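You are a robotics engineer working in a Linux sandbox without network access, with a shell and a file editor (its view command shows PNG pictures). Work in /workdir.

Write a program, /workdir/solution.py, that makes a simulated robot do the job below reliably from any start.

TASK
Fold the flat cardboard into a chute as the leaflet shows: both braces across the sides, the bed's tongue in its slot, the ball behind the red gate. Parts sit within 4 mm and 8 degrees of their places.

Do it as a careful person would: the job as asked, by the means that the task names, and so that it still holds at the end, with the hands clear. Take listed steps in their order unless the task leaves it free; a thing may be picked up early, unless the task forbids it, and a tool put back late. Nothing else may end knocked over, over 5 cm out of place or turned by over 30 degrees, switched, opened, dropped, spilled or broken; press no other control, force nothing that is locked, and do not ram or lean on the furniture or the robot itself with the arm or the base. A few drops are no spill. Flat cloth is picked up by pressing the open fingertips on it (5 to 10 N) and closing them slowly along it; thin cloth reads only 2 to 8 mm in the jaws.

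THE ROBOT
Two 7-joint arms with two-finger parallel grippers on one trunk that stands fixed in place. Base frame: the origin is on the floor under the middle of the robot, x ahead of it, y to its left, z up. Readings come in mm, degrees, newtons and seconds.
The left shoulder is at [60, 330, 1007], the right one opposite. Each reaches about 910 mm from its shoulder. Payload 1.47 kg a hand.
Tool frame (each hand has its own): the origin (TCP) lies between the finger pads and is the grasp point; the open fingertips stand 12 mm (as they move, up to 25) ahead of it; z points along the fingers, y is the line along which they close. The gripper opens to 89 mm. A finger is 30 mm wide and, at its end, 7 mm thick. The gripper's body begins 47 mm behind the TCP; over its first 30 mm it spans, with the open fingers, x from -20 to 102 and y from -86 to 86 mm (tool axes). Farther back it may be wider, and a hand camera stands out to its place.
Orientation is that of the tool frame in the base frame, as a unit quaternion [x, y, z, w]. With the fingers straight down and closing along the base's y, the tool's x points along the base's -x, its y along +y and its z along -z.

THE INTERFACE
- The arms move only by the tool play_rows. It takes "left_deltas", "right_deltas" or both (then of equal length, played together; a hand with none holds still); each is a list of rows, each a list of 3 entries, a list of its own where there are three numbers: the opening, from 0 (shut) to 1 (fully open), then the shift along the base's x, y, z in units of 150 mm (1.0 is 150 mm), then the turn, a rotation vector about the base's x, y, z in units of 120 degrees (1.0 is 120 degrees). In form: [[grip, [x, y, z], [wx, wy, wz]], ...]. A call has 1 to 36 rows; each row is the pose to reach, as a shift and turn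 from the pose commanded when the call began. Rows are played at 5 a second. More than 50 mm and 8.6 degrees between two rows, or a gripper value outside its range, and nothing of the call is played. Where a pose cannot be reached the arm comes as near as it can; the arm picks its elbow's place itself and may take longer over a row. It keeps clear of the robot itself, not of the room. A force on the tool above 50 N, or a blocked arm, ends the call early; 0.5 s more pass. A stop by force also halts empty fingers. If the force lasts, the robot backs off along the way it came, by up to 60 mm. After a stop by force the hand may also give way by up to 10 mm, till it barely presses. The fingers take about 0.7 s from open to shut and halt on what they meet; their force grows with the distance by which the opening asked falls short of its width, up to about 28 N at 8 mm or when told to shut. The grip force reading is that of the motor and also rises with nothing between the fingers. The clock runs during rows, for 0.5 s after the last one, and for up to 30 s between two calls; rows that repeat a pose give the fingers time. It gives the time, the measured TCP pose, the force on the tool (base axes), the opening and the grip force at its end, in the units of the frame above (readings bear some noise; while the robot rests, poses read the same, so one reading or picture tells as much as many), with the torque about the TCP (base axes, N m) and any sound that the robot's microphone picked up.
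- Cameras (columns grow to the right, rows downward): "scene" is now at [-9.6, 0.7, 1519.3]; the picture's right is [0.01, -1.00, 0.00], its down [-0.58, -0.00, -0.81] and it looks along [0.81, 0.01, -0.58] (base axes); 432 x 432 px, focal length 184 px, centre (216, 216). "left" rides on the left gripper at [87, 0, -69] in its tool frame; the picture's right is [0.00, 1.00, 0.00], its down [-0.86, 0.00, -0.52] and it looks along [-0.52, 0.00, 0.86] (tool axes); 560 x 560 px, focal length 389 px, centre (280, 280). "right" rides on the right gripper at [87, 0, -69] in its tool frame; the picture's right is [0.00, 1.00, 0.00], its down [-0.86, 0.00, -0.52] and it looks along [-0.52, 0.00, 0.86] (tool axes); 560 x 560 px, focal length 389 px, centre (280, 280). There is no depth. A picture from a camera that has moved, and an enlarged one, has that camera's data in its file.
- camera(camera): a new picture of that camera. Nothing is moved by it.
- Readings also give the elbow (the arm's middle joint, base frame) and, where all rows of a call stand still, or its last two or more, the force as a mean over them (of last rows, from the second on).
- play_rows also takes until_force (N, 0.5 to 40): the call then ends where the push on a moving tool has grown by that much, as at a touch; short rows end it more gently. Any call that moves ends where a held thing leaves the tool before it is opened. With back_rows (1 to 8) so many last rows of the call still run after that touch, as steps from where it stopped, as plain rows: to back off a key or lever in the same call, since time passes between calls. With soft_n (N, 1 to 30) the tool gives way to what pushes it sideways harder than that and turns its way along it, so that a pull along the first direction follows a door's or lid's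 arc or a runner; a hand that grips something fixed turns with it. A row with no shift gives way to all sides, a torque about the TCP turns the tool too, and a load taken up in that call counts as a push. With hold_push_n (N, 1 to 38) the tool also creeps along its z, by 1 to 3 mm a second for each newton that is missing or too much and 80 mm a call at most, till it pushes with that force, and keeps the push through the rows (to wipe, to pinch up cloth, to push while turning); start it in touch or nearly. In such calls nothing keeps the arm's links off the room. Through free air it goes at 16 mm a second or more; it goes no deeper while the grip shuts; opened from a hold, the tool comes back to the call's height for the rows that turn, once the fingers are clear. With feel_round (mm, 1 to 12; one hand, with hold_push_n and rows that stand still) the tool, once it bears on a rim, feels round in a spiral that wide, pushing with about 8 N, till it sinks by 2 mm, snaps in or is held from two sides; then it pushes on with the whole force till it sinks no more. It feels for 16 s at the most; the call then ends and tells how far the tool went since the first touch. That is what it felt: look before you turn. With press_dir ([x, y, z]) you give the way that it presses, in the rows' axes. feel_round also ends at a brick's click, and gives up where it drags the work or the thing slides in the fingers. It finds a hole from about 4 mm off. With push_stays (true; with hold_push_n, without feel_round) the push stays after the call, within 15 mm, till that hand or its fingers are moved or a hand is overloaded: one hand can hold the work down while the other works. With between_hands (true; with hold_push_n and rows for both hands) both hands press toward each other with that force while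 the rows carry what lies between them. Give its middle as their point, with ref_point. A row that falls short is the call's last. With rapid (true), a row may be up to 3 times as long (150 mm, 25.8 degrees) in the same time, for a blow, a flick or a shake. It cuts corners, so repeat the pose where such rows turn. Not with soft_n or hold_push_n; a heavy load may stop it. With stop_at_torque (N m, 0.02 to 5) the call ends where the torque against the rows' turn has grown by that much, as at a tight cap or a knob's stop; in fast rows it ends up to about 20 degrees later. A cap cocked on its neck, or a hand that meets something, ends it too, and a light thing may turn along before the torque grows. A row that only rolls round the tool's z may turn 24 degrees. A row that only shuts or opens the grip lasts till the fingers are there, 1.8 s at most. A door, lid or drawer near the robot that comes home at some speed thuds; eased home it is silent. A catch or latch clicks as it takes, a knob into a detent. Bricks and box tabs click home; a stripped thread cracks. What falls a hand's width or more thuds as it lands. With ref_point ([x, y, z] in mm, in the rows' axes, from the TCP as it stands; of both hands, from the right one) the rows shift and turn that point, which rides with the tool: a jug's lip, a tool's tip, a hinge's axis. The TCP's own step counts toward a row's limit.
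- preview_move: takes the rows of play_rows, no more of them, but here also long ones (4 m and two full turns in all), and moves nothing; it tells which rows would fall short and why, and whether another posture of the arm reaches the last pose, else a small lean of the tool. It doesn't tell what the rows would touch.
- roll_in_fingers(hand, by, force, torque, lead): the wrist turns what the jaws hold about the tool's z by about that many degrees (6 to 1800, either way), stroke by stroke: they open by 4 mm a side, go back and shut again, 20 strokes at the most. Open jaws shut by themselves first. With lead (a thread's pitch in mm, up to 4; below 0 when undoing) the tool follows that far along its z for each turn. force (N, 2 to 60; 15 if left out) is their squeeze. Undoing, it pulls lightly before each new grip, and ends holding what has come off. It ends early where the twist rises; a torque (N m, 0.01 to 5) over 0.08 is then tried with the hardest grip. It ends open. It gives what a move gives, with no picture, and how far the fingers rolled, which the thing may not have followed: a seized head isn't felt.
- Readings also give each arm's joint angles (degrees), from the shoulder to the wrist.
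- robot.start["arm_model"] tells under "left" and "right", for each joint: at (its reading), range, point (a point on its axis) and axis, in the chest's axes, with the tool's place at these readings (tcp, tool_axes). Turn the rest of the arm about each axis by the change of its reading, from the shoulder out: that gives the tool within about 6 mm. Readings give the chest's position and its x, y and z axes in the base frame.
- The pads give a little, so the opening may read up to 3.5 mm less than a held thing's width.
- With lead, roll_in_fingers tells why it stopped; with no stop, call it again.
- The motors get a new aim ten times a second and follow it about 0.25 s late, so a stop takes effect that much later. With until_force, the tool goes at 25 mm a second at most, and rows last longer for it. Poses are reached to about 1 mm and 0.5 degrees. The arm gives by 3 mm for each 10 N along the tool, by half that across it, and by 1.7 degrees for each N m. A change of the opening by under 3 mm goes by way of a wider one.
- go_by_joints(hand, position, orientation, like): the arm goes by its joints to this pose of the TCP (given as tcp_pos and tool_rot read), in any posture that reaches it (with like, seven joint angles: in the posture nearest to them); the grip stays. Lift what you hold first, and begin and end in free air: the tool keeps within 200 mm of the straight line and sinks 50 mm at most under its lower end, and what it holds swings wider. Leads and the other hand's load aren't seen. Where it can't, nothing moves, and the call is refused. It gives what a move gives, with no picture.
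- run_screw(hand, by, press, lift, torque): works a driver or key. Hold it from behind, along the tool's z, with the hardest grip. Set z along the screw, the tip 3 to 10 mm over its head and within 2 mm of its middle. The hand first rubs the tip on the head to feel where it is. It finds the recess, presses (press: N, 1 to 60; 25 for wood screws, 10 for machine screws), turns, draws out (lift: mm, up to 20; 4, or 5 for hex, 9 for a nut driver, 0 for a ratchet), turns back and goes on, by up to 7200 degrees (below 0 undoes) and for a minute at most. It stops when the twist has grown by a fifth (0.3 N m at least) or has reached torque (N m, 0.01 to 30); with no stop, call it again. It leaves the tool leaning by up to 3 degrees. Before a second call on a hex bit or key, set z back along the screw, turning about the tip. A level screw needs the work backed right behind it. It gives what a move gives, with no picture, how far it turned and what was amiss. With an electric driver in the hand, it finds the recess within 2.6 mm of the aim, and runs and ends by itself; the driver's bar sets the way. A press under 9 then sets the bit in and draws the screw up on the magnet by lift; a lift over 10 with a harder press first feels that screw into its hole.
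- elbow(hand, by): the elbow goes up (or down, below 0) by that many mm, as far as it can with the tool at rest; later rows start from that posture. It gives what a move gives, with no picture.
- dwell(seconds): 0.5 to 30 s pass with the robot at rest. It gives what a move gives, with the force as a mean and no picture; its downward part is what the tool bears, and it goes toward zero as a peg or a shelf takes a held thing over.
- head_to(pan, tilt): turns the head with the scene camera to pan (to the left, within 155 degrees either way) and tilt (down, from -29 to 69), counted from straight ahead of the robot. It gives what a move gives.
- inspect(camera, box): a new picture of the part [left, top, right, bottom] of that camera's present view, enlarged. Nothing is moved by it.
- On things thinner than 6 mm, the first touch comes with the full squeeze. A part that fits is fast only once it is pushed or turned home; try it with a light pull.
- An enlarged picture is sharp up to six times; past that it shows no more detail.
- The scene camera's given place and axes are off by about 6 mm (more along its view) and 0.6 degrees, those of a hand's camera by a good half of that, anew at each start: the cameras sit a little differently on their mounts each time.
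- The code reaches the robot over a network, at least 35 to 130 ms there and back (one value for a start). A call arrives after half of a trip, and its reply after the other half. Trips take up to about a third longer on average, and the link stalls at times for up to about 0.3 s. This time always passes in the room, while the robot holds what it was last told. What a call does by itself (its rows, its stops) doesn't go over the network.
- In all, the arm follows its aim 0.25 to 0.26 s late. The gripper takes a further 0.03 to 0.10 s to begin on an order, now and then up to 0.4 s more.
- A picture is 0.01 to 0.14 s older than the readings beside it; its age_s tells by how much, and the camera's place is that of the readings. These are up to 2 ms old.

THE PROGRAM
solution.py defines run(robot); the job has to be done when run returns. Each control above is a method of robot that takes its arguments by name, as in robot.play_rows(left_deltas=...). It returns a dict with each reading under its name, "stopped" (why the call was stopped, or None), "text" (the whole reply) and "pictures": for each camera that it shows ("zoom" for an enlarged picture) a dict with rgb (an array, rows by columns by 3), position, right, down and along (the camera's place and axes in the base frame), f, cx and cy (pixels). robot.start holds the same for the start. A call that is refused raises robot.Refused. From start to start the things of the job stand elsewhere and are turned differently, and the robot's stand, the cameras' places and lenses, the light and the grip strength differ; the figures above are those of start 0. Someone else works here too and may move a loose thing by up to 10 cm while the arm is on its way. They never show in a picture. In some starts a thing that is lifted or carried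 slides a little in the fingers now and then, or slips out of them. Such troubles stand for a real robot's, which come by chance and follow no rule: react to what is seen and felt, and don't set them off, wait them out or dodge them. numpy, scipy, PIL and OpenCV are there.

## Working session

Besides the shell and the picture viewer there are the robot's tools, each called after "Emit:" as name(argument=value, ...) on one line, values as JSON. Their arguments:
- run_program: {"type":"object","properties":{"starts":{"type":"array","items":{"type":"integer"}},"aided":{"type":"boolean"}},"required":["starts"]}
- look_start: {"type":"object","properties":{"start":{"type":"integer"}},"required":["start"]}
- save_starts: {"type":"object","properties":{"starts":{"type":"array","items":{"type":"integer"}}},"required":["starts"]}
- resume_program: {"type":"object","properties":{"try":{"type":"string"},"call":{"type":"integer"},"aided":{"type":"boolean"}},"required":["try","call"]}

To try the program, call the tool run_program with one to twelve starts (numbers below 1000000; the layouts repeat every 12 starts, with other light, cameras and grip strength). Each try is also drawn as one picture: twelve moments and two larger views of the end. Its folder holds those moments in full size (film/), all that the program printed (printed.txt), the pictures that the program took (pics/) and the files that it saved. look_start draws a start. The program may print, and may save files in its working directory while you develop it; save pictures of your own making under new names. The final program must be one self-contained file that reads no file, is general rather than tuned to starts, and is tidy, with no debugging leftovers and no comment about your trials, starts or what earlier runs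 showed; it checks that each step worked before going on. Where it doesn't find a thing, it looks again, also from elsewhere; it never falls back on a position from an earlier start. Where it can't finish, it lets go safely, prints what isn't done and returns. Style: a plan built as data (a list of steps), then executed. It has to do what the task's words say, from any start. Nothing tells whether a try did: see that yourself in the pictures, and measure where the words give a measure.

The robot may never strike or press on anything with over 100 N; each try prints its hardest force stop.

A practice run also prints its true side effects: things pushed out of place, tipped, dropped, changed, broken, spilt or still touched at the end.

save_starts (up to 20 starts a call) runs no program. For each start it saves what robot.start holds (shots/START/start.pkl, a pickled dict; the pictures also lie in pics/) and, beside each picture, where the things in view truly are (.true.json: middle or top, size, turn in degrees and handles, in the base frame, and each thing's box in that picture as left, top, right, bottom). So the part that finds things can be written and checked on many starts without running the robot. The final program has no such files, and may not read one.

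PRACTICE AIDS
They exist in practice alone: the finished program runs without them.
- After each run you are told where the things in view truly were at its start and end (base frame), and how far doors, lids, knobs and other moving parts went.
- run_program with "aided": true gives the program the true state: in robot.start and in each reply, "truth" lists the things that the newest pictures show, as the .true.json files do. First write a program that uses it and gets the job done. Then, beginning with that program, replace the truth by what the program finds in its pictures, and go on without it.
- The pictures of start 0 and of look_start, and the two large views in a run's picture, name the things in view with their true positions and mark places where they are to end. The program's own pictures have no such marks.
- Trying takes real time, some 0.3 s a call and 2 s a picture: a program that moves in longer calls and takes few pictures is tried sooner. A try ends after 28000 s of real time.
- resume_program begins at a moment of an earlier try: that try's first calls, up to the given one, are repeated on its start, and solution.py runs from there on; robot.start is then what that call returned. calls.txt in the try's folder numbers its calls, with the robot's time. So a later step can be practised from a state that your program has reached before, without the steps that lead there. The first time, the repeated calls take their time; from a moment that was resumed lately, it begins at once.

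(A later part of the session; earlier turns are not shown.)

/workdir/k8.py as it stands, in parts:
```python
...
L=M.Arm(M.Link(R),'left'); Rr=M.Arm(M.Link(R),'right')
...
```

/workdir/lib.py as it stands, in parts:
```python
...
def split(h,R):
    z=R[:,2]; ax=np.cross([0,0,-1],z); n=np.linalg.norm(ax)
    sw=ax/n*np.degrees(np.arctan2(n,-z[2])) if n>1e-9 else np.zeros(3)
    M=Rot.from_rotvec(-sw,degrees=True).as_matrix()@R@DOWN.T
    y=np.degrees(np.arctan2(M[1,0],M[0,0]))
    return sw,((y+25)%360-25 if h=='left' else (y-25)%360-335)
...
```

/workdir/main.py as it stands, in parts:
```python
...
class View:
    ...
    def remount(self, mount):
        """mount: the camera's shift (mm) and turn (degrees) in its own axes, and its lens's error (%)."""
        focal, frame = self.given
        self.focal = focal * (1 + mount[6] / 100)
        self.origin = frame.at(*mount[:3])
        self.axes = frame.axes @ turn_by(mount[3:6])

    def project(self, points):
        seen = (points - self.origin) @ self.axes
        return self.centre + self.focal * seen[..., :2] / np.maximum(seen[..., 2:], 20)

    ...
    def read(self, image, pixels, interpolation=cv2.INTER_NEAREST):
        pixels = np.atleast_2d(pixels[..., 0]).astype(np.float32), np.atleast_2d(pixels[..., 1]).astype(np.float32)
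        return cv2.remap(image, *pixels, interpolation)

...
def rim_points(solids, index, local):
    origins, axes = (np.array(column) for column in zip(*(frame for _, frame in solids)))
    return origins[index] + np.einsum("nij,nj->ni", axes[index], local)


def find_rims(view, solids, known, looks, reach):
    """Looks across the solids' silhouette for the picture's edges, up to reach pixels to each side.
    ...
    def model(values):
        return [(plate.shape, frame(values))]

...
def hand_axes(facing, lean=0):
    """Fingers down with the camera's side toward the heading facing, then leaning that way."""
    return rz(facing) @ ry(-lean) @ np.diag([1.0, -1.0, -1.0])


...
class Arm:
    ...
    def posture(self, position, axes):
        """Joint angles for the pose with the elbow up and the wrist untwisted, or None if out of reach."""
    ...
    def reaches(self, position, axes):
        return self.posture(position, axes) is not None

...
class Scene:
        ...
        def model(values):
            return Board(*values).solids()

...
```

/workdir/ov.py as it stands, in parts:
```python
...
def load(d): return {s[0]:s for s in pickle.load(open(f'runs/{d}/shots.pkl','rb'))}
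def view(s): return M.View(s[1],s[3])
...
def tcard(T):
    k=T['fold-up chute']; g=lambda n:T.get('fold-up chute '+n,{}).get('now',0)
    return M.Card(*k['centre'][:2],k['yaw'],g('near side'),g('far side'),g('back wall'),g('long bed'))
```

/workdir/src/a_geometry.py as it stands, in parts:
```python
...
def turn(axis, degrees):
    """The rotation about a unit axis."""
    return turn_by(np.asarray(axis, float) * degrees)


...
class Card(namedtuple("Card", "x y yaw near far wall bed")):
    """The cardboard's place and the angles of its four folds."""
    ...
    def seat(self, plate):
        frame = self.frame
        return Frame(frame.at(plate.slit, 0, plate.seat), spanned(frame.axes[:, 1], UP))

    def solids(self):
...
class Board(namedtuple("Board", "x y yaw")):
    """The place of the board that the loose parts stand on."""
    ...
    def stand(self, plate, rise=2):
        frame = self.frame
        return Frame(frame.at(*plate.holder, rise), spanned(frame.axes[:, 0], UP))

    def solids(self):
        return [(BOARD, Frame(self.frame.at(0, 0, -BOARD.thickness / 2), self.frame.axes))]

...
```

View /workdir/m.png

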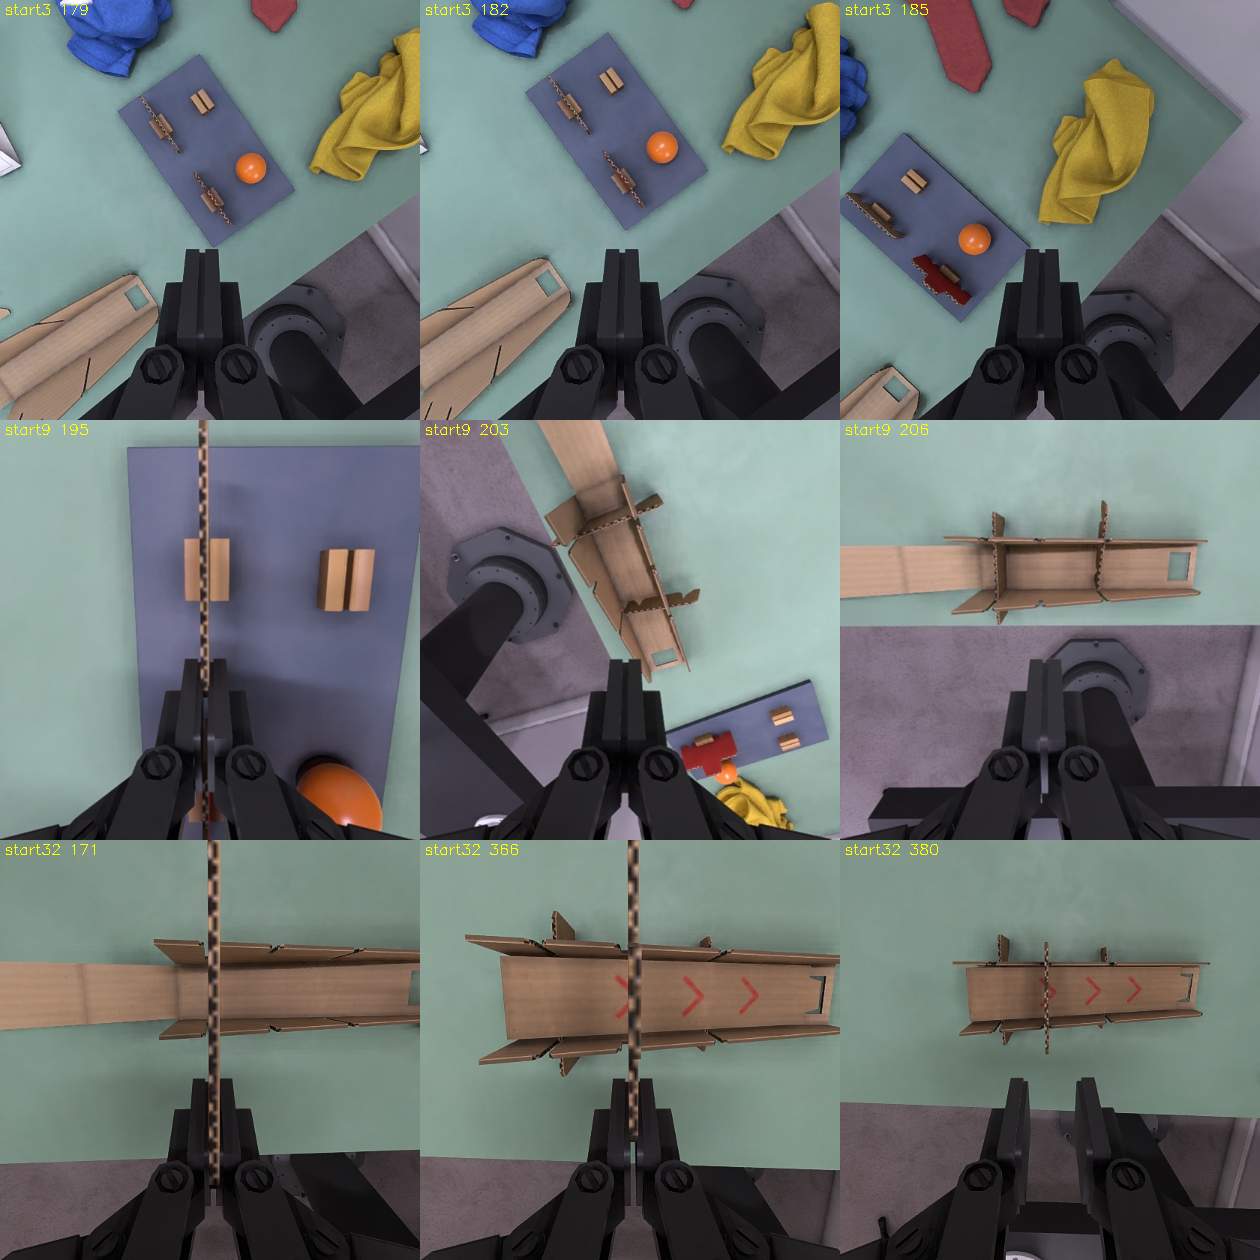

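```bash
cd /workdir; f(){ grep -v -E "observe_card|find_board|fit_ball|BAD|play failed" | sed -e 's/\.0\([] ,]\)/\1/g' -e 's/  */ /g' -e 's/; the commanded.*//' | cut -c1-125; }; echo "--15"; sed -n '/#284 play/,$p' runs/058_start15/log.txt | f | head -22; echo "--25"; sed -n '/#269 play/,$p' runs/058_start25/log.txt | f | head -28;  echo "--29"; sed -n '/#191 play/,/fold the bed/p' runs/058_start29/log.txt | f | head -18; echo "--11"; sed -n '/#191 play/,/fold the bed/p' runs/058_start11/log.txt | f | head
```

```text
--15
fit the red gate: stopped in row 1 (left hand): the held thing left the tool
 #295 touch left False left [0.3 -0.2 -0.4] w0.0
 #308 fit_plate [704.1 250.9 742.6 1.4 1.7 -1.3 4] red gate err [0.1 0.9 1.6] s0.99 n158
 #311 touch left True left [-0.1 -0.2 4.6] w79.7
 #317 touch left True left [0.7 -0.7 10.5] w64.5
 #331 fit_plate [569.1 39.5 742.1 3.3 0.6 0.1 4] red gate err [0.1 0.5 1.1] s1.00 n159
 #336 touch right True left [0.4 -0.6 4.7] w77.2
 REFUSED go_by_joints was refused: it found no way there; nothing moved
 ! #340 right hand out of reach, approached as far as the arm can: row 7 (row 7: the arm is stretched; short by 2 mm and 3 de
fit the red gate: the right hand fell short
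 #353 touch left False left [-0.2 -1.1 0.5] w0.0
fit the red gate: the red gate is not to be found
 #382 touch left False left [-0.1 -0.5 0.4] w0.0
fit the red gate: the red gate is not to be found
 #411 touch left False left [0.8 -1 -0.4] w0.0
fit the red gate: the red gate is not to be found
Not done: fit the red gate; set the ball behind the gate; see that the tongue is still in its slot
--25
fit the red gate: stopped in row 13 (left hand): the held thing left the tool
 #280 touch left False left [1.1 0.2 0.4] w0.0
 #293 fit_plate [623.6 51.8 742.9 2.5 1.7 -9.9 1] red gate err [0.6 -1.2 1.9] s1.00 n147
 #296 touch left True left [0.6 -0.3 5.5] w59.3
 #302 touch left True left [0.8 0.2 13.9] w44.0
 #316 fit_plate [539 10.9 742.5 3 0.1 0.4 0] red gate err [-0 -1.1 1.5] s1.00 n162
 #321 touch right True left [-0.1 -0.5 4.8] w77.1
 REFUSED go_by_joints was refused: it found no way there; nothing moved
 STOP #325 stopped in row 10 (right hand): the held thing left the tool
 ! #325 heard: thud
fit the red gate: stopped in row 10 (right hand): the held thing left the tool
 #338 touch left False left [-0.7 -0.1 -0.9] w0.0
 #351 fit_plate [561.9 39.9 745.5 7.8 -0 -6.5 0] red gate err [0.9 -1.1 1.5] s1.00 n122
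 #354 touch left True left [-1.6 0.6 9.9] w79.2
fit the red gate: the left hand's pinch missed
 #369 touch left False left [-0.3 -0.3 0.1] w0.0
 #382 fit_plate [562 37 745.2 7 0 -6 0] red gate err [0 -1 2.2] s1.00 n131
 #385 touch left True left [2.7 -0.6 4.8] w79.0
fit the red gate: the left hand's pinch missed
 #400 touch left False left [0.2 0.1 0.1] w0.0
 #413 fit_plate [562 34.4 745.1 6.8 0.2 -3.8 0] red gate err [0 -1.6 2.1] s1.00 n135
 #418 touch right True left [0.4 0.2 10.2] w76.4
fit the red gate: the right hand's pinch missed
 #433 touch left False left [-0.1 0.2 0.2] w0.0
 #446 fit_plate [561.9 29.9 745.3 6.3 -2.5 41.6 7] red gate err [-0.1 -1.1 2.3] s1.00 n141
 #451 touch right True left [0.3 -0.5 8.6] w76.9
fit the red gate: the right hand's pinch missed
Not done: fit the red gate; set the ball behind the gate; see that the tongue is still in its slot
--29
fit the low brace: stopped in row 12 (left hand): the held thing left the tool
 #202 touch left False left [0.3 0.7 0.7] w0.0
 #215 fit_plate [727 109.6 743.5 5 0.8 -0.2 0] low brace err [-1 0.6 2.5] s1.00 n137
 #218 touch left True left [-0.1 -0.4 5.1] w44.0
 #224 touch left True left [-0.3 0.2 15.1] w29.5
 #238 fit_plate [569.1 55.2 743.7 5.1 0.6 -0.2 0] low brace err [-0.9 1.2 2.7] s1.00 n137
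 #243 touch right True left [0.2 -0.1 6] w41.4
fit the low brace: the right hand's pinch missed
 #259 touch left False left [0.4 0.4 -0.3] w0.2
 #272 fit_plate [488.3 51.1 743.2 4.8 0.2 -0.7 0] low brace err [-0.7 1.1 2.2] s1.00 n137
 #275 touch left True left [-0.3 0.3 5.4] w43.6
 STOP #279 stopped (left hand): the held thing left the tool
fit the low brace: stopped (left hand): the held thing left the tool
 #291 touch left False left [-0 0.2 0.6] w0.0
 #304 fit_plate [538.2 46.5 743.6 5 0.4 1.6 0] low brace err [-0.8 0.5 2.6] s1.00 n136
 #309 touch right True left [-0.7 0.2 5.8] w42.0
 REFUSED go_by_joints was refused: it found no way there; nothing moved
 #317 fit_plate [564.9 54.5 940.2 0.8 -0 0.5 0] low brace err [-1.1 0.5 0.2] s0.98 n49
--11
fit the low brace: stopped in row 11 (left hand): the held thing left the tool
 #202 touch left False left [-1.2 0.1 -0.5] w0.0
 #215 fit_plate [724.8 51.3 757.1 -1.7 0.6 -3.9 8] low brace err [0.8 1.3 2.1] s0.90 n127
 #219 fit_plate [724.8 51.6 757.5 1.6 -0.2 0.1 0] low brace err [0.8 1.6 2.5] s0.90 n190
 #225 board_rise [672.8 -82.7 -7.5 -0.9] s0.83 n20
 #231 confirm_card [560.9 236.8 -89.2 89.4 88.6 22.4 -3.5] err [0.9 1.8 -0.2 0.2 0.2 -0.3 -1.8] s0.95 n216
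 #233 touch left True left [1.2 -0.3 3.1] w2.8
 #246 touch left True left [0.3 0.7 7.3] w0.1
== #247 t=472 fold the bed over and latch its tongue
```

```bash
cd /workdir; cat k8.py | head -30 | cut -c1-220
```

```text
import pickle,numpy as np,main as M
np.set_printoptions(precision=0,suppress=True,linewidth=200)
class R: start=pickle.load(open('shots/0/start.pkl','rb'))
L=M.Arm(M.Link(R),'left'); Rr=M.Arm(M.Link(R),'right')
B=[(651,-31,-2),(638,-136,1),(655,-136,-6),(670,-104,-1),(553,-33,-3),(691,-88,0),(662,-96,-12),(654,-140,-3),(554,-81,-4),(641,-195,9),(603,-39,-2),(674,-88,-8)]
C=[(684,202,-98),(626,145,-93),(604,121,-102),(591,131,-109),(558,240,-93),(643,167,-95),(671,174,-95),(637,144,-86),(601,202,-109),(649,67,-92),(623,193,-88),(716,161,-91)]
if __name__=='__main__':
  print(L.model['range'])
  for lean in (30,35,45):
    p=M.TALL_BRACE._replace(lean=lean)
    for x in (560,600):
      for y in (130,300):
        print(lean,x,y,*[L.posture(*M.wing_pose(p,M.Card(x,y,-90,0,0,0,0).seat(p),r))[[1,2,3,4,5]] for r in (0,75,150)])
  for i,b in enumerate(B):
    o=[]
    for p in M.PLATES:
      for lean in range(10,60,3):
        q=p._replace(lean=lean)
        if all(L.reaches(*M.wing_pose(q,M.Board(*b).stand(q),r)) for r in (0,110)): break
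      o.append(lean)
    print(i,o)
```

```bash
cd /workdir; cat > k10.py <<'E'
from k8 import *
def pose(p,fr,lean,rise,off,depth):
    along,up,normal=fr.axes.T
    axes=np.column_stack([along,-normal,up])@M.hand_axes(0,lean)
    return fr.at(off,p.height-depth,0)+M.UP*rise-axes[:,2]*24.4,axes
for i,b in enumerate(B):
    o=[]
    for p,d in zip(M.PLATES,(30,15,35)):
      r=[]
      for rises in ((0,45),(0,90)):
        for lean in range(0,60,4):
          if all(L.reaches(*pose(p,M.Board(*b).stand(p),lean,r_,-8,d)) for r_ in rises): break
        r.append(lean)
      o.append(r)
    print(i,b,o)
for x in (550,600):
  for y in (125,300):
    for lean in (0,20,40):
      p=M.TALL_BRACE; print(x,y,lean,[L.reaches(*pose(p,M.Card(x,y,-90,0,0,0,0).seat(p),lean,r,-8,30)) for r in (30,150)],end=' | ')
    print()
E
python k10.py
```

```text
0 (651, -31, -2) [[12, 12], [4, 4], [0, 0]]
1 (638, -136, 1) [[28, 28], [12, 16], [0, 0]]
2 (655, -136, -6) [[28, 28], [16, 20], [0, 0]]
3 (670, -104, -1) [[28, 28], [16, 16], [0, 0]]
4 (553, -33, -3) [[0, 0], [0, 0], [0, 0]]
5 (691, -88, 0) [[28, 32], [20, 20], [0, 0]]
6 (662, -96, -12) [[20, 24], [16, 16], [0, 0]]
7 (654, -140, -3) [[28, 32], [20, 20], [0, 0]]
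8 (554, -81, -4) [[0, 0], [0, 0], [0, 0]]
9 (641, -195, 9) [[56, 56], [24, 28], [0, 0]]
10 (603, -39, -2) [[0, 4], [0, 0], [0, 0]]
11 (674, -88, -8) [[24, 24], [16, 16], [0, 0]]
550 125 0 [True, True] | 550 125 20 [True, True] | 550 125 40 [True, True] | 
550 300 0 [True, True] | 550 300 20 [True, True] | 550 300 40 [True, True] | 
600 125 0 [True, True] | 600 125 20 [True, True] | 600 125 40 [True, True] | 
600 300 0 [True, True] | 600 300 20 [True, True] | 600 300 40 [True, True] | 
```

```bash
cd /workdir; cat > t1.py <<'E'
from ov import *
import re,sys
for d in ('058_start32','058_start0','058_start26','058_start28','058_start30','058_start31','058_start29'):
    S=load(d); log=open(f'runs/{d}/log.txt').read()
    mount=S[max(S)][3]; out=[]
    # held plate against the tool's plane, and the card's error along its length
    for m in re.finditer(r'#(\d+) confirm_card \[([^\]]*)\] err \[([^\]]*)\]',log):
        n=int(m.group(1)); s=S[n]; p=s[1]; right=np.array(p['right'])
        for name in ('tall brace','low brace','red gate'):
            t=s[2].get(name)
            if t and t['centre'][2]>850: out.append('%s %.1f/%s'%(name[0],(np.array(t['centre'])-p['position'])@right,m.group(3).split()[1]))
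    print(d,mount.round(2).tolist(),out)
    # the mount that the true card gives
    ns=[int(x) for x in re.findall(r'#(\d+) (?:observe|confirm)_card',log)]
    ns=[n for n in ns if n<140][-8:]; vs=[view(S[n]) for n in ns]
    from scipy.optimize import least_squares
    x=np.r_[mount,0,0]
    for it in range(3):
        rims=[]
        for v,n in zip(vs,ns):
            v.remount(x[:7]); c=tcard(S[n][2]); c=c._replace(x=c.x+x[7],y=c.y+x[8]); rims.append(M.find_rims(v,c.solids(),[],M.LOOKS[M.BROWN],5))
        def res(x):
            r=[]
            for v,n,(i,l,nm,pl,_) in zip(vs,ns,rims):
                v.remount(x[:7]); c=tcard(S[n][2]); c=c._replace(x=c.x+x[7],y=c.y+x[8]); r.append(np.sum(v.project(M.rim_points(c.solids(),i,l))*nm,1)-pl)
            return np.concatenate(r+[x[:7]/[4,4,4,.5,.5,.5,.2]])
        x=least_squares(res,x,loss='cauchy').x
    print('      truth-fit',x.round(2).tolist())
E
python t1.py
```

```text
058_start32 [-0.5, 0.41, -3.34, -0.17, 0.01, 0.37, 0.42] ['t -1.5/-2.4', 't -1.5/-2.1', 't -2.1/-2.0', 't -2.1/-2.7', 't -1.4/-2.7', 't -1.5/-2.0', 'l -1.5/-1.9', 'r -1.2/-2.1']
      truth-fit [-0.45, 1.94, -2.86, 0.1, 0.05, 0.25, 0.3, 0.78, -2.32]
058_start0 [0.67, -1.03, 6.14, 0.19, -0.41, 0.08, 0.18] ['t 1.0/1.1', 't 1.2/0.9', 'l 1.8/1.4', 'r 1.1/1.6']
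      truth-fit [-0.98, -3.0, 3.62, -0.03, -0.21, -0.2, 0.84, -0.16, 2.38]
058_start26 [-0.46, -3.03, -8.07, -0.23, -0.01, 0.13, 0.35] ['t 1.1/1.7', 't 1.6/1.6', 'l 1.6/1.7', 'r 1.4/1.5']
      truth-fit [-0.52, -1.77, -7.65, -0.06, 0.01, 0.25, 0.17, 0.55, 1.59]
058_start28 [-1.36, -5.46, 10.44, -0.12, -0.14, 0.41, 0.4] ['t 0.3/0.1', 't 0.5/0.2', 'l 0.7/0.6', 'r 0.7/-0.1']
      truth-fit [-0.01, -3.12, 11.56, 0.17, -0.21, -0.02, -0.01, -0.52, -0.01]
058_start30 [3.88, -2.33, -1.75, 0.12, 0.09, 0.77, 0.26] ['t -1.5/-1.6', 't -1.3/-2.1', 'l -1.4/-2.4', 'r -1.4/-2.0']
      truth-fit [4.52, -0.79, -1.36, 0.28, 0.26, 0.18, 0.12, -0.59, -2.37]
058_start31 [-0.31, 0.36, -1.04, -0.29, 0.03, -0.34, 0.3] ['t -0.9/-0.3', 't -1.1/-1.0', 'l -0.2/-0.5', 'r -0.4/-0.3']
      truth-fit [0.07, 1.71, -1.33, -0.04, -0.11, -0.24, 0.37, 1.53, -0.35]
058_start29 [-2.72, -0.57, -8.82, 0.26, -0.16, -0.01, 0.15] ['t 0.9/0.5', 't 0.7/0.6', 'l 0.9/1.1', 'r 1.0/0.7']
      truth-fit [-1.37, 1.84, -5.96, 0.52, -0.34, 0.25, -0.69, -2.22, 0.33]
```

```bash
cd /workdir; f(){ sed -e 's/\.0\([] ,]\)/\1/g' -e 's/  */ /g' -e 's/; the commanded.*//' | cut -c1-150; }; sed -n '/== .*crease the back/,/== .*crease the sides/p' runs/058_start31/log.txt | f | head -9; grep -B3 -A2 "limit at" runs/058_start9/log.txt | f; grep -h FORCE runs/05[3-8]*/log.txt | f | head; python -c "
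from k8 import *
print(L.model['range'])
for f in (-150,-120,-90,-45,0,45,90,135,180):
  print(f,Rr.posture(M.vec(570,40,765),M.hand_axes(f)),L.posture(M.vec(570,40,765),M.hand_axes(f)))
for y in (-40,125):
  a=M.turn((1,0,0),45)@M.hand_axes(0); print(Rr.posture(M.vec(570,y,830),a), L.posture(M.vec(570,y,850),M.turn((1,0,0),-45)@M.hand_axes(0)))
"
```

```text
== #36 t=55 crease the back wall's fold
 #41 touch right True left [0.9 -0.4 10.4] w0.0
 #44 confirm_card [619.4 169.9 -88.1 0.4 0.6 0.3 -0.6] err [2.4 -3.1 -0.1 0.2 0.5 0.3 -0.6] s1.00 n237
 #46 touch left True left [-0.6 -0.3 5.6] w70.6
 STOP #51 stopped in row 1 (right hand): the force on the tool passed its limit at 50 N (the readings are from after the
 #51 play failed left miss [1.2 1.1 -0.1] F [-0.4, 0.6, -0.1] joints [39, 40.3, -21.6, 87, -52.6, 93, 126.8]
crease the back wall's fold: stopped in row 1 (right hand): the force on the tool passed its limit at 50 N (the readings are from after the stop)
 #63 observe_card [620.1 173.8 -88 0.3 -0.3 22.8 -4.1] err [1.1 -1.2 0 0.1 -0.4 0.6 -2] s0.99 n714
== #63 t=108 crease the sides' folds
 #299 fit_ball [587.8 -248.4 765] err [0.8 -7.4 -6] s0.90 n27
 #311 fit_plate [475.3 134.9 754.7 -9.7 -13.7 -1.2 10] low brace err [-70.7 8.9 -16.3] s0.95 n56
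 #315 fit_plate [480.5 133.5 722.6 7.8 11.7 0.9 0] low brace err [-65.5 7.5 -48.4] s0.93 n75
 STOP #316 stopped in row 6 (left hand): the force on the tool passed its limit at 50 N (the readings are from after the 
 #316 play failed left miss [3.7 0.4 58.4] F [-0.4, -0.1, 1.2] joints [34.7, 21.7, 1.6, 118.6, -23.7, 46.5, 145]
fit the low brace: stopped in row 6 (left hand): the force on the tool passed its limit at 50 N (the readings are from after the stop)
 #324 observe_card [554.7 148 -89.9 67.1 71.5 28 -1.4] err [-0.3 -1 0.1 1 0.1 0.6 0.1] s0.98 n506
 #328 touch left True left [0.7 -0.1 16.8] w0.0
[[-175.0, 175.0], [-116.0, 118.0], [-175.0, 175.0], [-3.0, 181.0], [-175.0, 175.0], [-95.0, 178.0], [-175.0, 175.0]]
-150 [  33.   45.    4.   86.   -4.   49. -172.] [  30.   37.    0.   99.    0.   43. -120.]
-120 [ 36.  45.  -0.  86.  -0.  49. 156.] [ 30.  37.   0.  99.   0.  43. -90.]
-90 [ 36.  45.  -0.  86.  -0.  49. 126.] [ 30.  37.   0.  99.   0.  43. -60.]
-45 [36. 45. -0. 86. -0. 49. 81.] [ 30.  37.   0.  99.   0.  43. -15.]
0 [36. 45. -0. 86. -0. 49. 36.] [30. 37.  0. 99.  0. 43. 30.]
45 [36. 45. -0. 86. -0. 49. -9.] [30. 37.  0. 99.  0. 43. 75.]
90 [ 36.  45.  -0.  86.  -0.  49. -54.] [ 30.  37.   0.  99.   0.  43. 120.]
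135 [ 36.  45.  -0.  86.  -0.  49. -99.] [ 33.  37.  -4.  99.   4.  43. 162.]
180 [  36.   45.   -0.   86.   -0.   49. -144.] [  30.   37.    0.   99.    0.   43. -150.]
[ 15.  28.   4. 111.  64.  46. -31.] [ 23.  30.   4. 105.  64.  42. -23.]
[ 23.  40.  15.  95.  57.  33. -14.] [  5.  23.   3. 115.  59.  53. -34.]
```

View /workdir/start0/pics/000_scene.png

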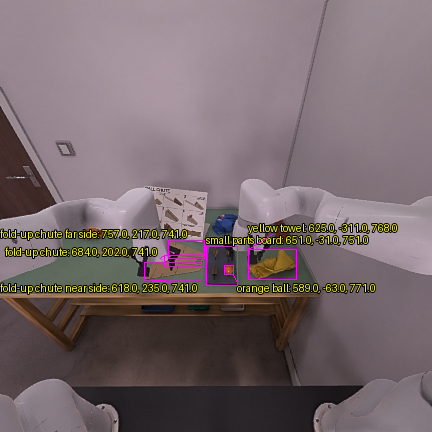

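```bash
cd /workdir && ls && wc -l src/*.py && cat build.sh && cat src/a_geometry.py
```

```text
__pycache__
br.sh
build.sh
col.py
dev.py
exp1.py
exp2.py
exp3.py
exp4.py
exp5.py
exp6.py
geo.py
k1.py
k10.py
k2.py
k3.py
k4.py
k5.py
k6.py
k7.py
k8.py
k9.py
kin.py
last.sh
lib.py
lib2.py
m.png
m2.png
m_left.png
m_right.png
m_scene.png
main.py
mont.py
o1.py
o2.py
ov.py
pics
runs
sh.py
shots
solution.py
src
start0
t1.py
t2.py
t_bed.py
tr.py
vt.py
vt2.py
vt3.py
x1.py
x2.py
x3.py
  204 src/a_geometry.py
  232 src/b_vision.py
  189 src/c_arm.py
  200 src/d_eye.py
  635 src/e_job.py
 1460 total
#!/bin/bash
cd /workdir; cat src/[a-f]_*.py > main.py; python -c "import main" && wc -l main.py
"""Folds the flat cardboard into a ball chute and sets the ball behind its gate.

The left hand's camera finds everything by fitting outlines of the card, the parts board and the
loose parts to its pictures. The left hand does the folding and fitting, the right hand steadies
the card. PLAN, at the end of the file, lists the steps, each with the check that it has worked.

Units are mm, degrees and newtons. The chute's own frame has its origin under the middle of its
floor, u along it toward the tongue's slot, v across it away from the robot, and z up.
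"""
import itertools
import math
from collections import namedtuple

import cv2
import numpy as np
from scipy.optimize import least_squares
from scipy.spatial.transform import Rotation

# ---------------------------------------------------------------------------------- geometry

UP = np.array([0.0, 0.0, 1.0])


def vec(*values):
    return np.array(values, float)


def unit(vector):
    return vector / np.linalg.norm(vector)


def cos(degrees):
    return math.cos(math.radians(degrees))


def sin(degrees):
    return math.sin(math.radians(degrees))


def turn(axis, degrees):
    """The rotation about a unit axis."""
    return turn_by(np.asarray(axis, float) * degrees)


def ry(degrees):
    return turn((0, 1, 0), degrees)


def rz(degrees):
    return turn((0, 0, 1), degrees)


def turn_by(degrees):
    """The rotation of a rotation vector."""
    return cv2.Rodrigues(np.radians(degrees))[0]


def rotation_vector(matrix):
    return Rotation.from_matrix(matrix).as_rotvec(degrees=True)


def heading(direction):
    return math.degrees(math.atan2(direction[1], direction[0]))


def spanned(first, second):
    """Axes whose first two columns are the given unit vectors."""
    return np.column_stack([first, second, np.cross(first, second)])


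class Frame(namedtuple("Frame", "origin axes")):
    def at(self, *local):
        return self.origin + self.axes @ local

    def local(self, points):
        return (points - self.origin) @ self.axes


class Shape:
    """A flat outline with a thickness, and points spread along its rim."""

    def __init__(self, corners, thickness=3.0, spacing=4.0):
        self.corners = np.array(corners, float)
        self.thickness = thickness
        edges = np.roll(self.corners, -1, 0) - self.corners
        winding = np.sign(np.sum(self.corners[:, 0] * edges[:, 1] - self.corners[:, 1] * edges[:, 0]))
        points, outward = [], []
        for start, edge in zip(self.corners, edges):
            length = np.linalg.norm(edge)
            count = round(length / spacing)
            points += [start + edge * (k + 0.5) / count for k in range(count)]
            outward += [winding * vec(edge[1], -edge[0]) / length for _ in range(count)]
        self.points, self.outward = np.array(points), np.array(outward)
        self.faces = np.array([[(*c, side * thickness / 2) for c in self.corners] for side in (-1, 1)])


def mirrored(half):
    return half + [(-a, b) for a, b in reversed(half)]


# ------------------------------------------------------------------------ the kit's measures

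TABLE = 740.0
HALF_FLOOR, HALF_LENGTH = 28.0, 130.0
WALL_LENGTH, BED_LENGTH, STRIP_WIDTH = 85.0, 263.0, 50.8
BOARD_TOP = TABLE + 10
BALL_RADIUS = 21.5
NEAR, FAR = -1, 1

GREEN, BLUE, BROWN, RED, ORANGE = range(1, 6)


def side_height(u):
    return 121 - 0.343 * (u + HALF_LENGTH)


def side_outline():
    corners = [(-HALF_LENGTH, 0), (-HALF_LENGTH, side_height(-HALF_LENGTH))]
    for u, bottom in ((-100, 36.5), (-55, 70), (10, 16.3)):
        throat = side_height(u) - 6
        corners += [(u - 5, side_height(u - 5)), (u - 2, throat), (u - 2, bottom),
                    (u + 2, bottom), (u + 2, throat), (u + 5, side_height(u + 5))]
    return corners + [(122, side_height(122)), (HALF_LENGTH, 24), (HALF_LENGTH, 0)]


SIDE = Shape(side_outline())
FLOOR = Shape(mirrored([(0, -130), (28, -130), (28, 130), (0, 130), (0, 122), (16.5, 122), (16.5, 98), (0, 98)]))
WALL = Shape(mirrored([(STRIP_WIDTH / 2, 0), (STRIP_WIDTH / 2, WALL_LENGTH)]), spacing=6)
BED = Shape(mirrored([(STRIP_WIDTH / 2, 0), (STRIP_WIDTH / 2, 248), (15, 248), (12, BED_LENGTH)]), spacing=6)
BOARD = Shape(mirrored([(124.2, -74.3), (124.2, 74.3)]), thickness=6, spacing=8)    # within its bevelled rim
HOLDER = Shape(mirrored([(15.5, 0), (15.5, 14)]), thickness=20)
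BALL = Shape([(BALL_RADIUS * cos(a), BALL_RADIUS * sin(a)) for a in range(0, 360, 12)], thickness=0)


class Plate(namedtuple("Plate", "name shape colour height holder slit seat wing lean")):
    """A brace or the gate. Its frame lies at the middle of its lower edge: x along that, y up its face.

    holder: its place on the board; slit, seat: the u and z of its lower edge in the chute;
    wing: how far in and how far down the fingers reach on it; lean: the hand's least lean to hold it.
    """

    @property
    def drop(self):
        """How far its lower edge sinks from the sides' rim to its seat."""
        return side_height(self.slit) + 1.5 - self.seat


TALL_BRACE = Plate("tall brace", Shape(mirrored(
    [(22.5, 0), (26, 6), (26, 35), (30, 35), (30, 24), (49, 0), (56, 0), (56, 62), (51, 67)])),
    BROWN, 67, holder=(60, -35), slit=-100, seat=3, wing=(-35, 12), lean=20)
LOW_BRACE = Plate("low brace", Shape(mirrored(
    [(22.5, 0), (26, 6), (26, 15.3), (30, 15.3), (30, 10.5), (39, 0), (46, 0), (46, 25), (41, 30)])),
    BROWN, 30, holder=(65, 35), slit=10, seat=3, wing=(-32.5, 2.3), lean=20)
GATE = Plate("red gate", Shape(mirrored(
    [(24, 0), (26, 3), (26, 7), (30, 7), (30, 3), (32, 0), (46, 0), (46, 40), (41, 45), (16, 45), (12, 65)])),
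    RED, 65, holder=(-65, 35), slit=-55, seat=64.5, wing=(-32.5, 3), lean=20)
PLATES = (TALL_BRACE, LOW_BRACE, GATE)


class Card(namedtuple("Card", "x y yaw near far wall bed")):
    """The cardboard's place and the angles of its four folds."""

    @property
    def frame(self):
        return Frame(vec(self.x, self.y, TABLE), rz(self.yaw))

    def side(self, which):
        return self.near if which == NEAR else self.far

    def seat(self, plate):
        frame = self.frame
        return Frame(frame.at(plate.slit, 0, plate.seat), spanned(frame.axes[:, 1], UP))

    def solids(self):
        frame = self.frame
        u, v = frame.axes.T[:2]
        solids = [(FLOOR, Frame(frame.at(0, 0, 1.5), spanned(v, u)))]
        for s in (NEAR, FAR):
            rise = s * v * cos(self.side(s)) + UP * sin(self.side(s))
            solids.append((SIDE, Frame(frame.at(0, s * HALF_FLOOR, 1.5), spanned(u, rise))))
        hinge = frame.at(-HALF_LENGTH, 0, 1.5)
        for shape, angle in ((WALL, self.wall), (BED, self.wall + self.bed)):
            rise = -u * cos(angle) + UP * sin(angle)
            solids.append((shape, Frame(hinge, spanned(v, rise))))
            hinge = hinge + WALL_LENGTH * rise
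        return solids


class Board(namedtuple("Board", "x y yaw")):
    """The place of the board that the loose parts stand on."""

    @property
    def frame(self):
        return Frame(vec(self.x, self.y, BOARD_TOP), rz(self.yaw))

    def stand(self, plate, rise=2):
        frame = self.frame
        return Frame(frame.at(*plate.holder, rise), spanned(frame.axes[:, 0], UP))

    def solids(self):
        return [(BOARD, Frame(self.frame.at(0, 0, -BOARD.thickness / 2), self.frame.axes))]

    def holders(self):
        return [(HOLDER, self.stand(plate, 0)) for plate in PLATES]
```

```bash
cd /workdir && cat src/b_vision.py
```

```text
# ------------------------------------------------------------------------------------ vision

# What a thing's outline is told by: its own colours, those behind it, and the mix of red, green
# and blue that falls off at its rim.
Looks = namedtuple("Looks", "inside outside mix")
LOOKS = {BROWN: Looks((BROWN, RED, ORANGE), (GREEN, BLUE), (1, -1, 0)),
         ORANGE: Looks((ORANGE,), (GREEN, BLUE, BROWN, RED), (1, 0, -1)),
         BLUE: Looks((BLUE,), (GREEN,), (0, -1, 1))}


class Fit(namedtuple("Fit", "values support count")):
    """support: the least share of a view's silhouette that lies on edges; count: the points that do."""

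    @property
    def good(self):
        return self.support > 0.55 and self.count >= 20


def colour_classes(rgb):
    """Names each pixel's colour, taking the table's green as the reference for the light."""
    smooth = cv2.GaussianBlur(rgb, (0, 0), 0.8) + 6
    light = smooth[..., 1]
    red, blue = np.log(smooth[..., 0] / light), np.log(smooth[..., 2] / light)
    table = (red + blue < -0.06) & (red < 0.06) & (blue < 0.06) & (blue > -0.35) & (light > 70)
    classes = np.zeros(light.shape, np.uint8)
    if table.sum() < 1000:
        return classes
    red, blue, light = red - np.median(red[table]), blue - np.median(blue[table]), light / np.median(light[table])
    classes[(abs(red) < 0.13) & (abs(blue) < 0.13) & (red + blue < 0.17) & (light > 0.3)] = GREEN
    classes[(red > -0.04) & (blue - red > 0.06) & (blue > 0.15) & (blue < 0.4) & (light > 0.25)] = BLUE
    classes[(red > 0.17) & (red - blue > 0.27) & (blue < -0.02) & (blue > -0.45)] = BROWN
    classes[(red > 0.68) & (blue > -0.3)] = RED
    classes[(red > 0.62) & (red < 1.15) & (blue <= -0.3)] = ORANGE
    return classes


class View:
    """A picture with its camera's place, corrected by how the camera sits on its mount."""

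    def __init__(self, picture, mount):
        self.rgb = np.asarray(picture["rgb"], np.float32)
        self.classes = colour_classes(self.rgb)
        self.size = len(self.rgb)
        self.centre = vec(picture["cx"], picture["cy"]) - 0.5
        self.given = picture["f"], Frame(vec(*picture["position"]),
                                         np.column_stack([picture[k] for k in ("right", "down", "along")]))
        self.remount(mount)

    def remount(self, mount):
        """mount: the camera's shift (mm) and turn (degrees) in its own axes, and its lens's error (%)."""
        focal, frame = self.given
        self.focal = focal * (1 + mount[6] / 100)
        self.origin = frame.at(*mount[:3])
        self.axes = frame.axes @ turn_by(mount[3:6])

    def project(self, points):
        seen = (points - self.origin) @ self.axes
        return self.centre + self.focal * seen[..., :2] / np.maximum(seen[..., 2:], 20)

    def ray(self, pixel):
        direction = self.axes @ vec(*(pixel - self.centre) / self.focal, 1)
        return direction / np.linalg.norm(direction)

    def point_at_height(self, pixel, z):
        direction = self.ray(pixel)
        return self.origin + direction * (z - self.origin[2]) / min(direction[2], -0.05)

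    def read(self, image, pixels, interpolation=cv2.INTER_NEAREST):
        pixels = np.atleast_2d(pixels[..., 0]).astype(np.float32), np.atleast_2d(pixels[..., 1]).astype(np.float32)
        return cv2.remap(image, *pixels, interpolation)

    def colour_at(self, points):
        return self.read(self.classes, self.project(np.atleast_2d(points)))[0]

    def silhouette(self, solids, shrink=1):
        mask = np.zeros((self.size // shrink,) * 2, np.uint8)
        for shape, frame in solids:
            faces = np.round(self.project(frame.origin + shape.faces @ frame.axes.T) * 16 / shrink).astype(np.int32)
            for face in faces:
                cv2.fillPoly(mask, [face], 1, shift=4)
            if shape.thickness > 5 or shrink == 1:
                following = np.roll(faces, -1, 1)
                for rim in np.stack([faces[0], following[0], following[1], faces[1]], 1):
                    cv2.fillConvexPoly(mask, rim, 1, shift=4)
        return mask

    def evidence(self, looks, known=()):
        """+1 where a thing of these looks may be, -1 where it is not, 0 where that is hidden or explained."""
        votes = np.isin(self.classes, looks.inside).astype(np.float32) - np.isin(self.classes, looks.outside)
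        votes[(cv2.dilate(self.silhouette(known), np.ones((5, 5), np.uint8)) > 0) & (votes > 0)] = 0
        return votes

    def blobs(self, mask, height, least_area):
        """The middles and areas (mm2) of a mask's patches, as if they lay at that height; largest first."""
        mask = cv2.morphologyEx(mask.astype(np.uint8), cv2.MORPH_OPEN, np.ones((3, 3), np.uint8))
        _, _, stats, middles = cv2.connectedComponentsWithStats(mask)
        found = []
        for pixels, middle in zip(stats[1:, cv2.CC_STAT_AREA], middles[1:]):
            point = self.point_at_height(middle, height)
            area = pixels * ((point - self.origin) @ self.axes[:, 2] / self.focal) ** 2
            if area > least_area:
                found.append((point, area))
        return sorted(found, key=lambda blob: -blob[1])


def search(model, start, spread, views, votes, rounds=12, tries=50):
    """The values near start whose silhouette gathers the most votes in the views, and that sum."""
    random = np.random.default_rng(0)
    votes = [cv2.resize(v, None, fx=0.5, fy=0.5, interpolation=cv2.INTER_AREA) for v in votes]
    start, spread = vec(*start), vec(*spread)

    def score(step):
        solids = model(start + step * spread)
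        return sum(float(v[view.silhouette(solids, 2) > 0].sum()) for view, v in zip(views, votes)) - 2 * step @ step

    mean, width = np.zeros(len(start)), np.ones(len(start))
    best = [(score(mean), mean)]
    for _ in range(rounds):
        steps = mean + width * random.standard_normal((tries, len(start)))
        best = sorted(best[:3] + [(score(step), step) for step in steps], key=lambda s: -s[0])[:8]
        elite = np.array([step for _, step in best])
        mean, width = elite.mean(0), 0.35 * width + 0.65 * elite.std(0)
    return start + best[0][1] * spread, best[0][0]


def rim_points(solids, index, local):
    origins, axes = (np.array(column) for column in zip(*(frame for _, frame in solids)))
    return origins[index] + np.einsum("nij,nj->ni", axes[index], local)


def find_rims(view, solids, known, looks, reach):
    """Looks across the solids' silhouette for the picture's edges, up to reach pixels to each side.

    Gives, for each edge found, its solid and point on it, the edge's normal and place along that,
    and also how many points of the silhouette could be judged at all.
    """
    index, local, outward = [], [], []
    for k, (shape, frame) in enumerate(solids):
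        eye = frame.local(view.origin)
        rim_shows = np.sum((eye[:2] - shape.points) * shape.outward, 1) > 0
        face = np.where(rim_shows, -1, 1) * np.sign(eye[2]) * shape.thickness / 2
        index += [k] * len(face)
        local.append(np.column_stack([shape.points, face]))
        outward.append(np.column_stack([shape.outward, 0 * face]))
    index, local, outward = np.array(index), np.vstack(local), np.vstack(outward)
    pixels = view.project(rim_points(solids, index, local))
    along = view.project(rim_points(solids, index, local + np.cross(outward, UP))) - pixels
    normals = along[:, ::-1] * (1, -1) / np.maximum(np.linalg.norm(along, axis=1, keepdims=True), 1e-9)
    own = view.silhouette(solids)
    covered = own | cv2.dilate(view.silhouette(known), np.ones((3, 3), np.uint8))
    normals *= np.where(view.read(own, pixels + 2.5 * normals)[0] > 0, -1, 1)[:, None]
    free = (view.read(covered, pixels + 2.5 * normals)[0] == 0) & (view.read(own, pixels - 1.5 * normals)[0] > 0)

    offsets = np.arange(-reach - 3, reach + 3.1, 0.5)
    scan = pixels[:, None] + offsets[:, None] * normals[:, None]
    signal = view.read(cv2.GaussianBlur(view.rgb @ np.float32(looks.mix), (0, 0), 0.7), scan, cv2.INTER_LINEAR)
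    classes = view.read(view.classes, scan)
    inside, outside = np.isin(classes, looks.inside), np.isin(classes, looks.outside)
    fall = signal[:, 4:-8] - signal[:, 8:-4]
    offsets = offsets[6:-6]
    likely = (inside[:, :-12] | inside[:, 3:-9]) & (outside[:, 12:] | outside[:, 10:-2])
    strength = np.where(likely, fall, 0) * np.exp(-0.5 * (offsets / reach) ** 2)
    peak = strength.argmax(1)
    weights = np.maximum(fall - 0.5 * fall[np.arange(len(peak)), peak, None], 0) * (abs(offsets - offsets[peak, None]) < 2)
    found = free & (strength.max(1) > 2)
    place = np.sum(pixels * normals, 1) + weights @ offsets / np.maximum(weights.sum(1), 1e-9)
    judged = free & (inside | outside)[:, [0, -1]].all(1) & (view.read(covered, scan[:, -1])[0] == 0)
    return index[found], local[found], normals[found], place[found], np.sum(judged | found)


def refine(model, start, spread, views, looks, known=(), reaches=(8, 4, 3, 3)):
    """Fits the model's silhouette to the edges in the views; spread is how sure start is."""
    start, spread = vec(*start), vec(*spread)

    def misses(step):
        solids = model(start + step * spread)
        return [np.sum(view.project(rim_points(solids, index, local)) * normals, 1) - place
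                for view, (index, local, normals, place, _) in zip(views, rims)]

    step = np.zeros(len(start))
    for reach in reaches:
        solids = model(start + step * spread)
        rims = [find_rims(view, solids, known, looks, reach) for view in views]
        step = least_squares(lambda s: np.concatenate(misses(s) + [s]), step,
                             loss="cauchy", f_scale=reach / 4, max_nfev=15).x
    counts = [int(np.sum(abs(miss) < 1.5)) for miss in misses(step)]
    shares = [count / rim[-1] for count, rim in zip(counts, rims) if rim[-1] >= 12]
    return Fit(start + step * spread, min(shares, default=0), sum(counts))


def fit(model, starts, spread, views, looks, known=()):
    """The best fit that is found from any of the starts."""
    votes = [view.evidence(looks, known) for view in views]
    values, _ = max((search(model, start, spread, views, votes) for start in starts), key=lambda found: found[1])
    return refine(model, values, spread, views, looks, known)


def fit_plate(plate, guesses, spread, views, known, searching=True):
    """The plate's frame near one of the guesses, or None. spread: of its shift and of its turn."""
    middle = vec(0, plate.height / 2, 0)

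    def frame(values):
        axes = turn_by(values[3:6]) @ guesses[round(values[6])].axes
        return Frame(values[:3] - axes @ middle, axes)

    def model(values):
        return [(plate.shape, frame(values))]

    starts = [(*guess.at(*middle), 0, 0, 0, k) for k, guess in enumerate(guesses)]
    if searching:
        found = fit(model, starts, (*spread, 0), views, LOOKS[BROWN], known)
    else:
        found = refine(model, starts[0], (*spread, 0), views, LOOKS[BROWN], known)
    return frame(found.values) if found.good else None


def fit_ball(view, height):
    """The middle of a ball in the view that lies at about that height, or None."""
    def disc(middle):
        toward = (view.origin - middle) / np.linalg.norm(view.origin - middle)
        across = np.cross(toward, view.axes[:, 1])
        across /= np.linalg.norm(across)
        return [(BALL, Frame(middle, spanned(across, np.cross(toward, across))))]

    for point, area in view.blobs(view.classes == ORANGE, height, 450):
        if area < 2600:
            found = fit(disc, [point], (8, 8, 8), [view], LOOKS[ORANGE])
            if found.support > 0.7 and found.count >= 14 and abs(found.values[2] - height) < 35:
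                return found.values
    return None
```

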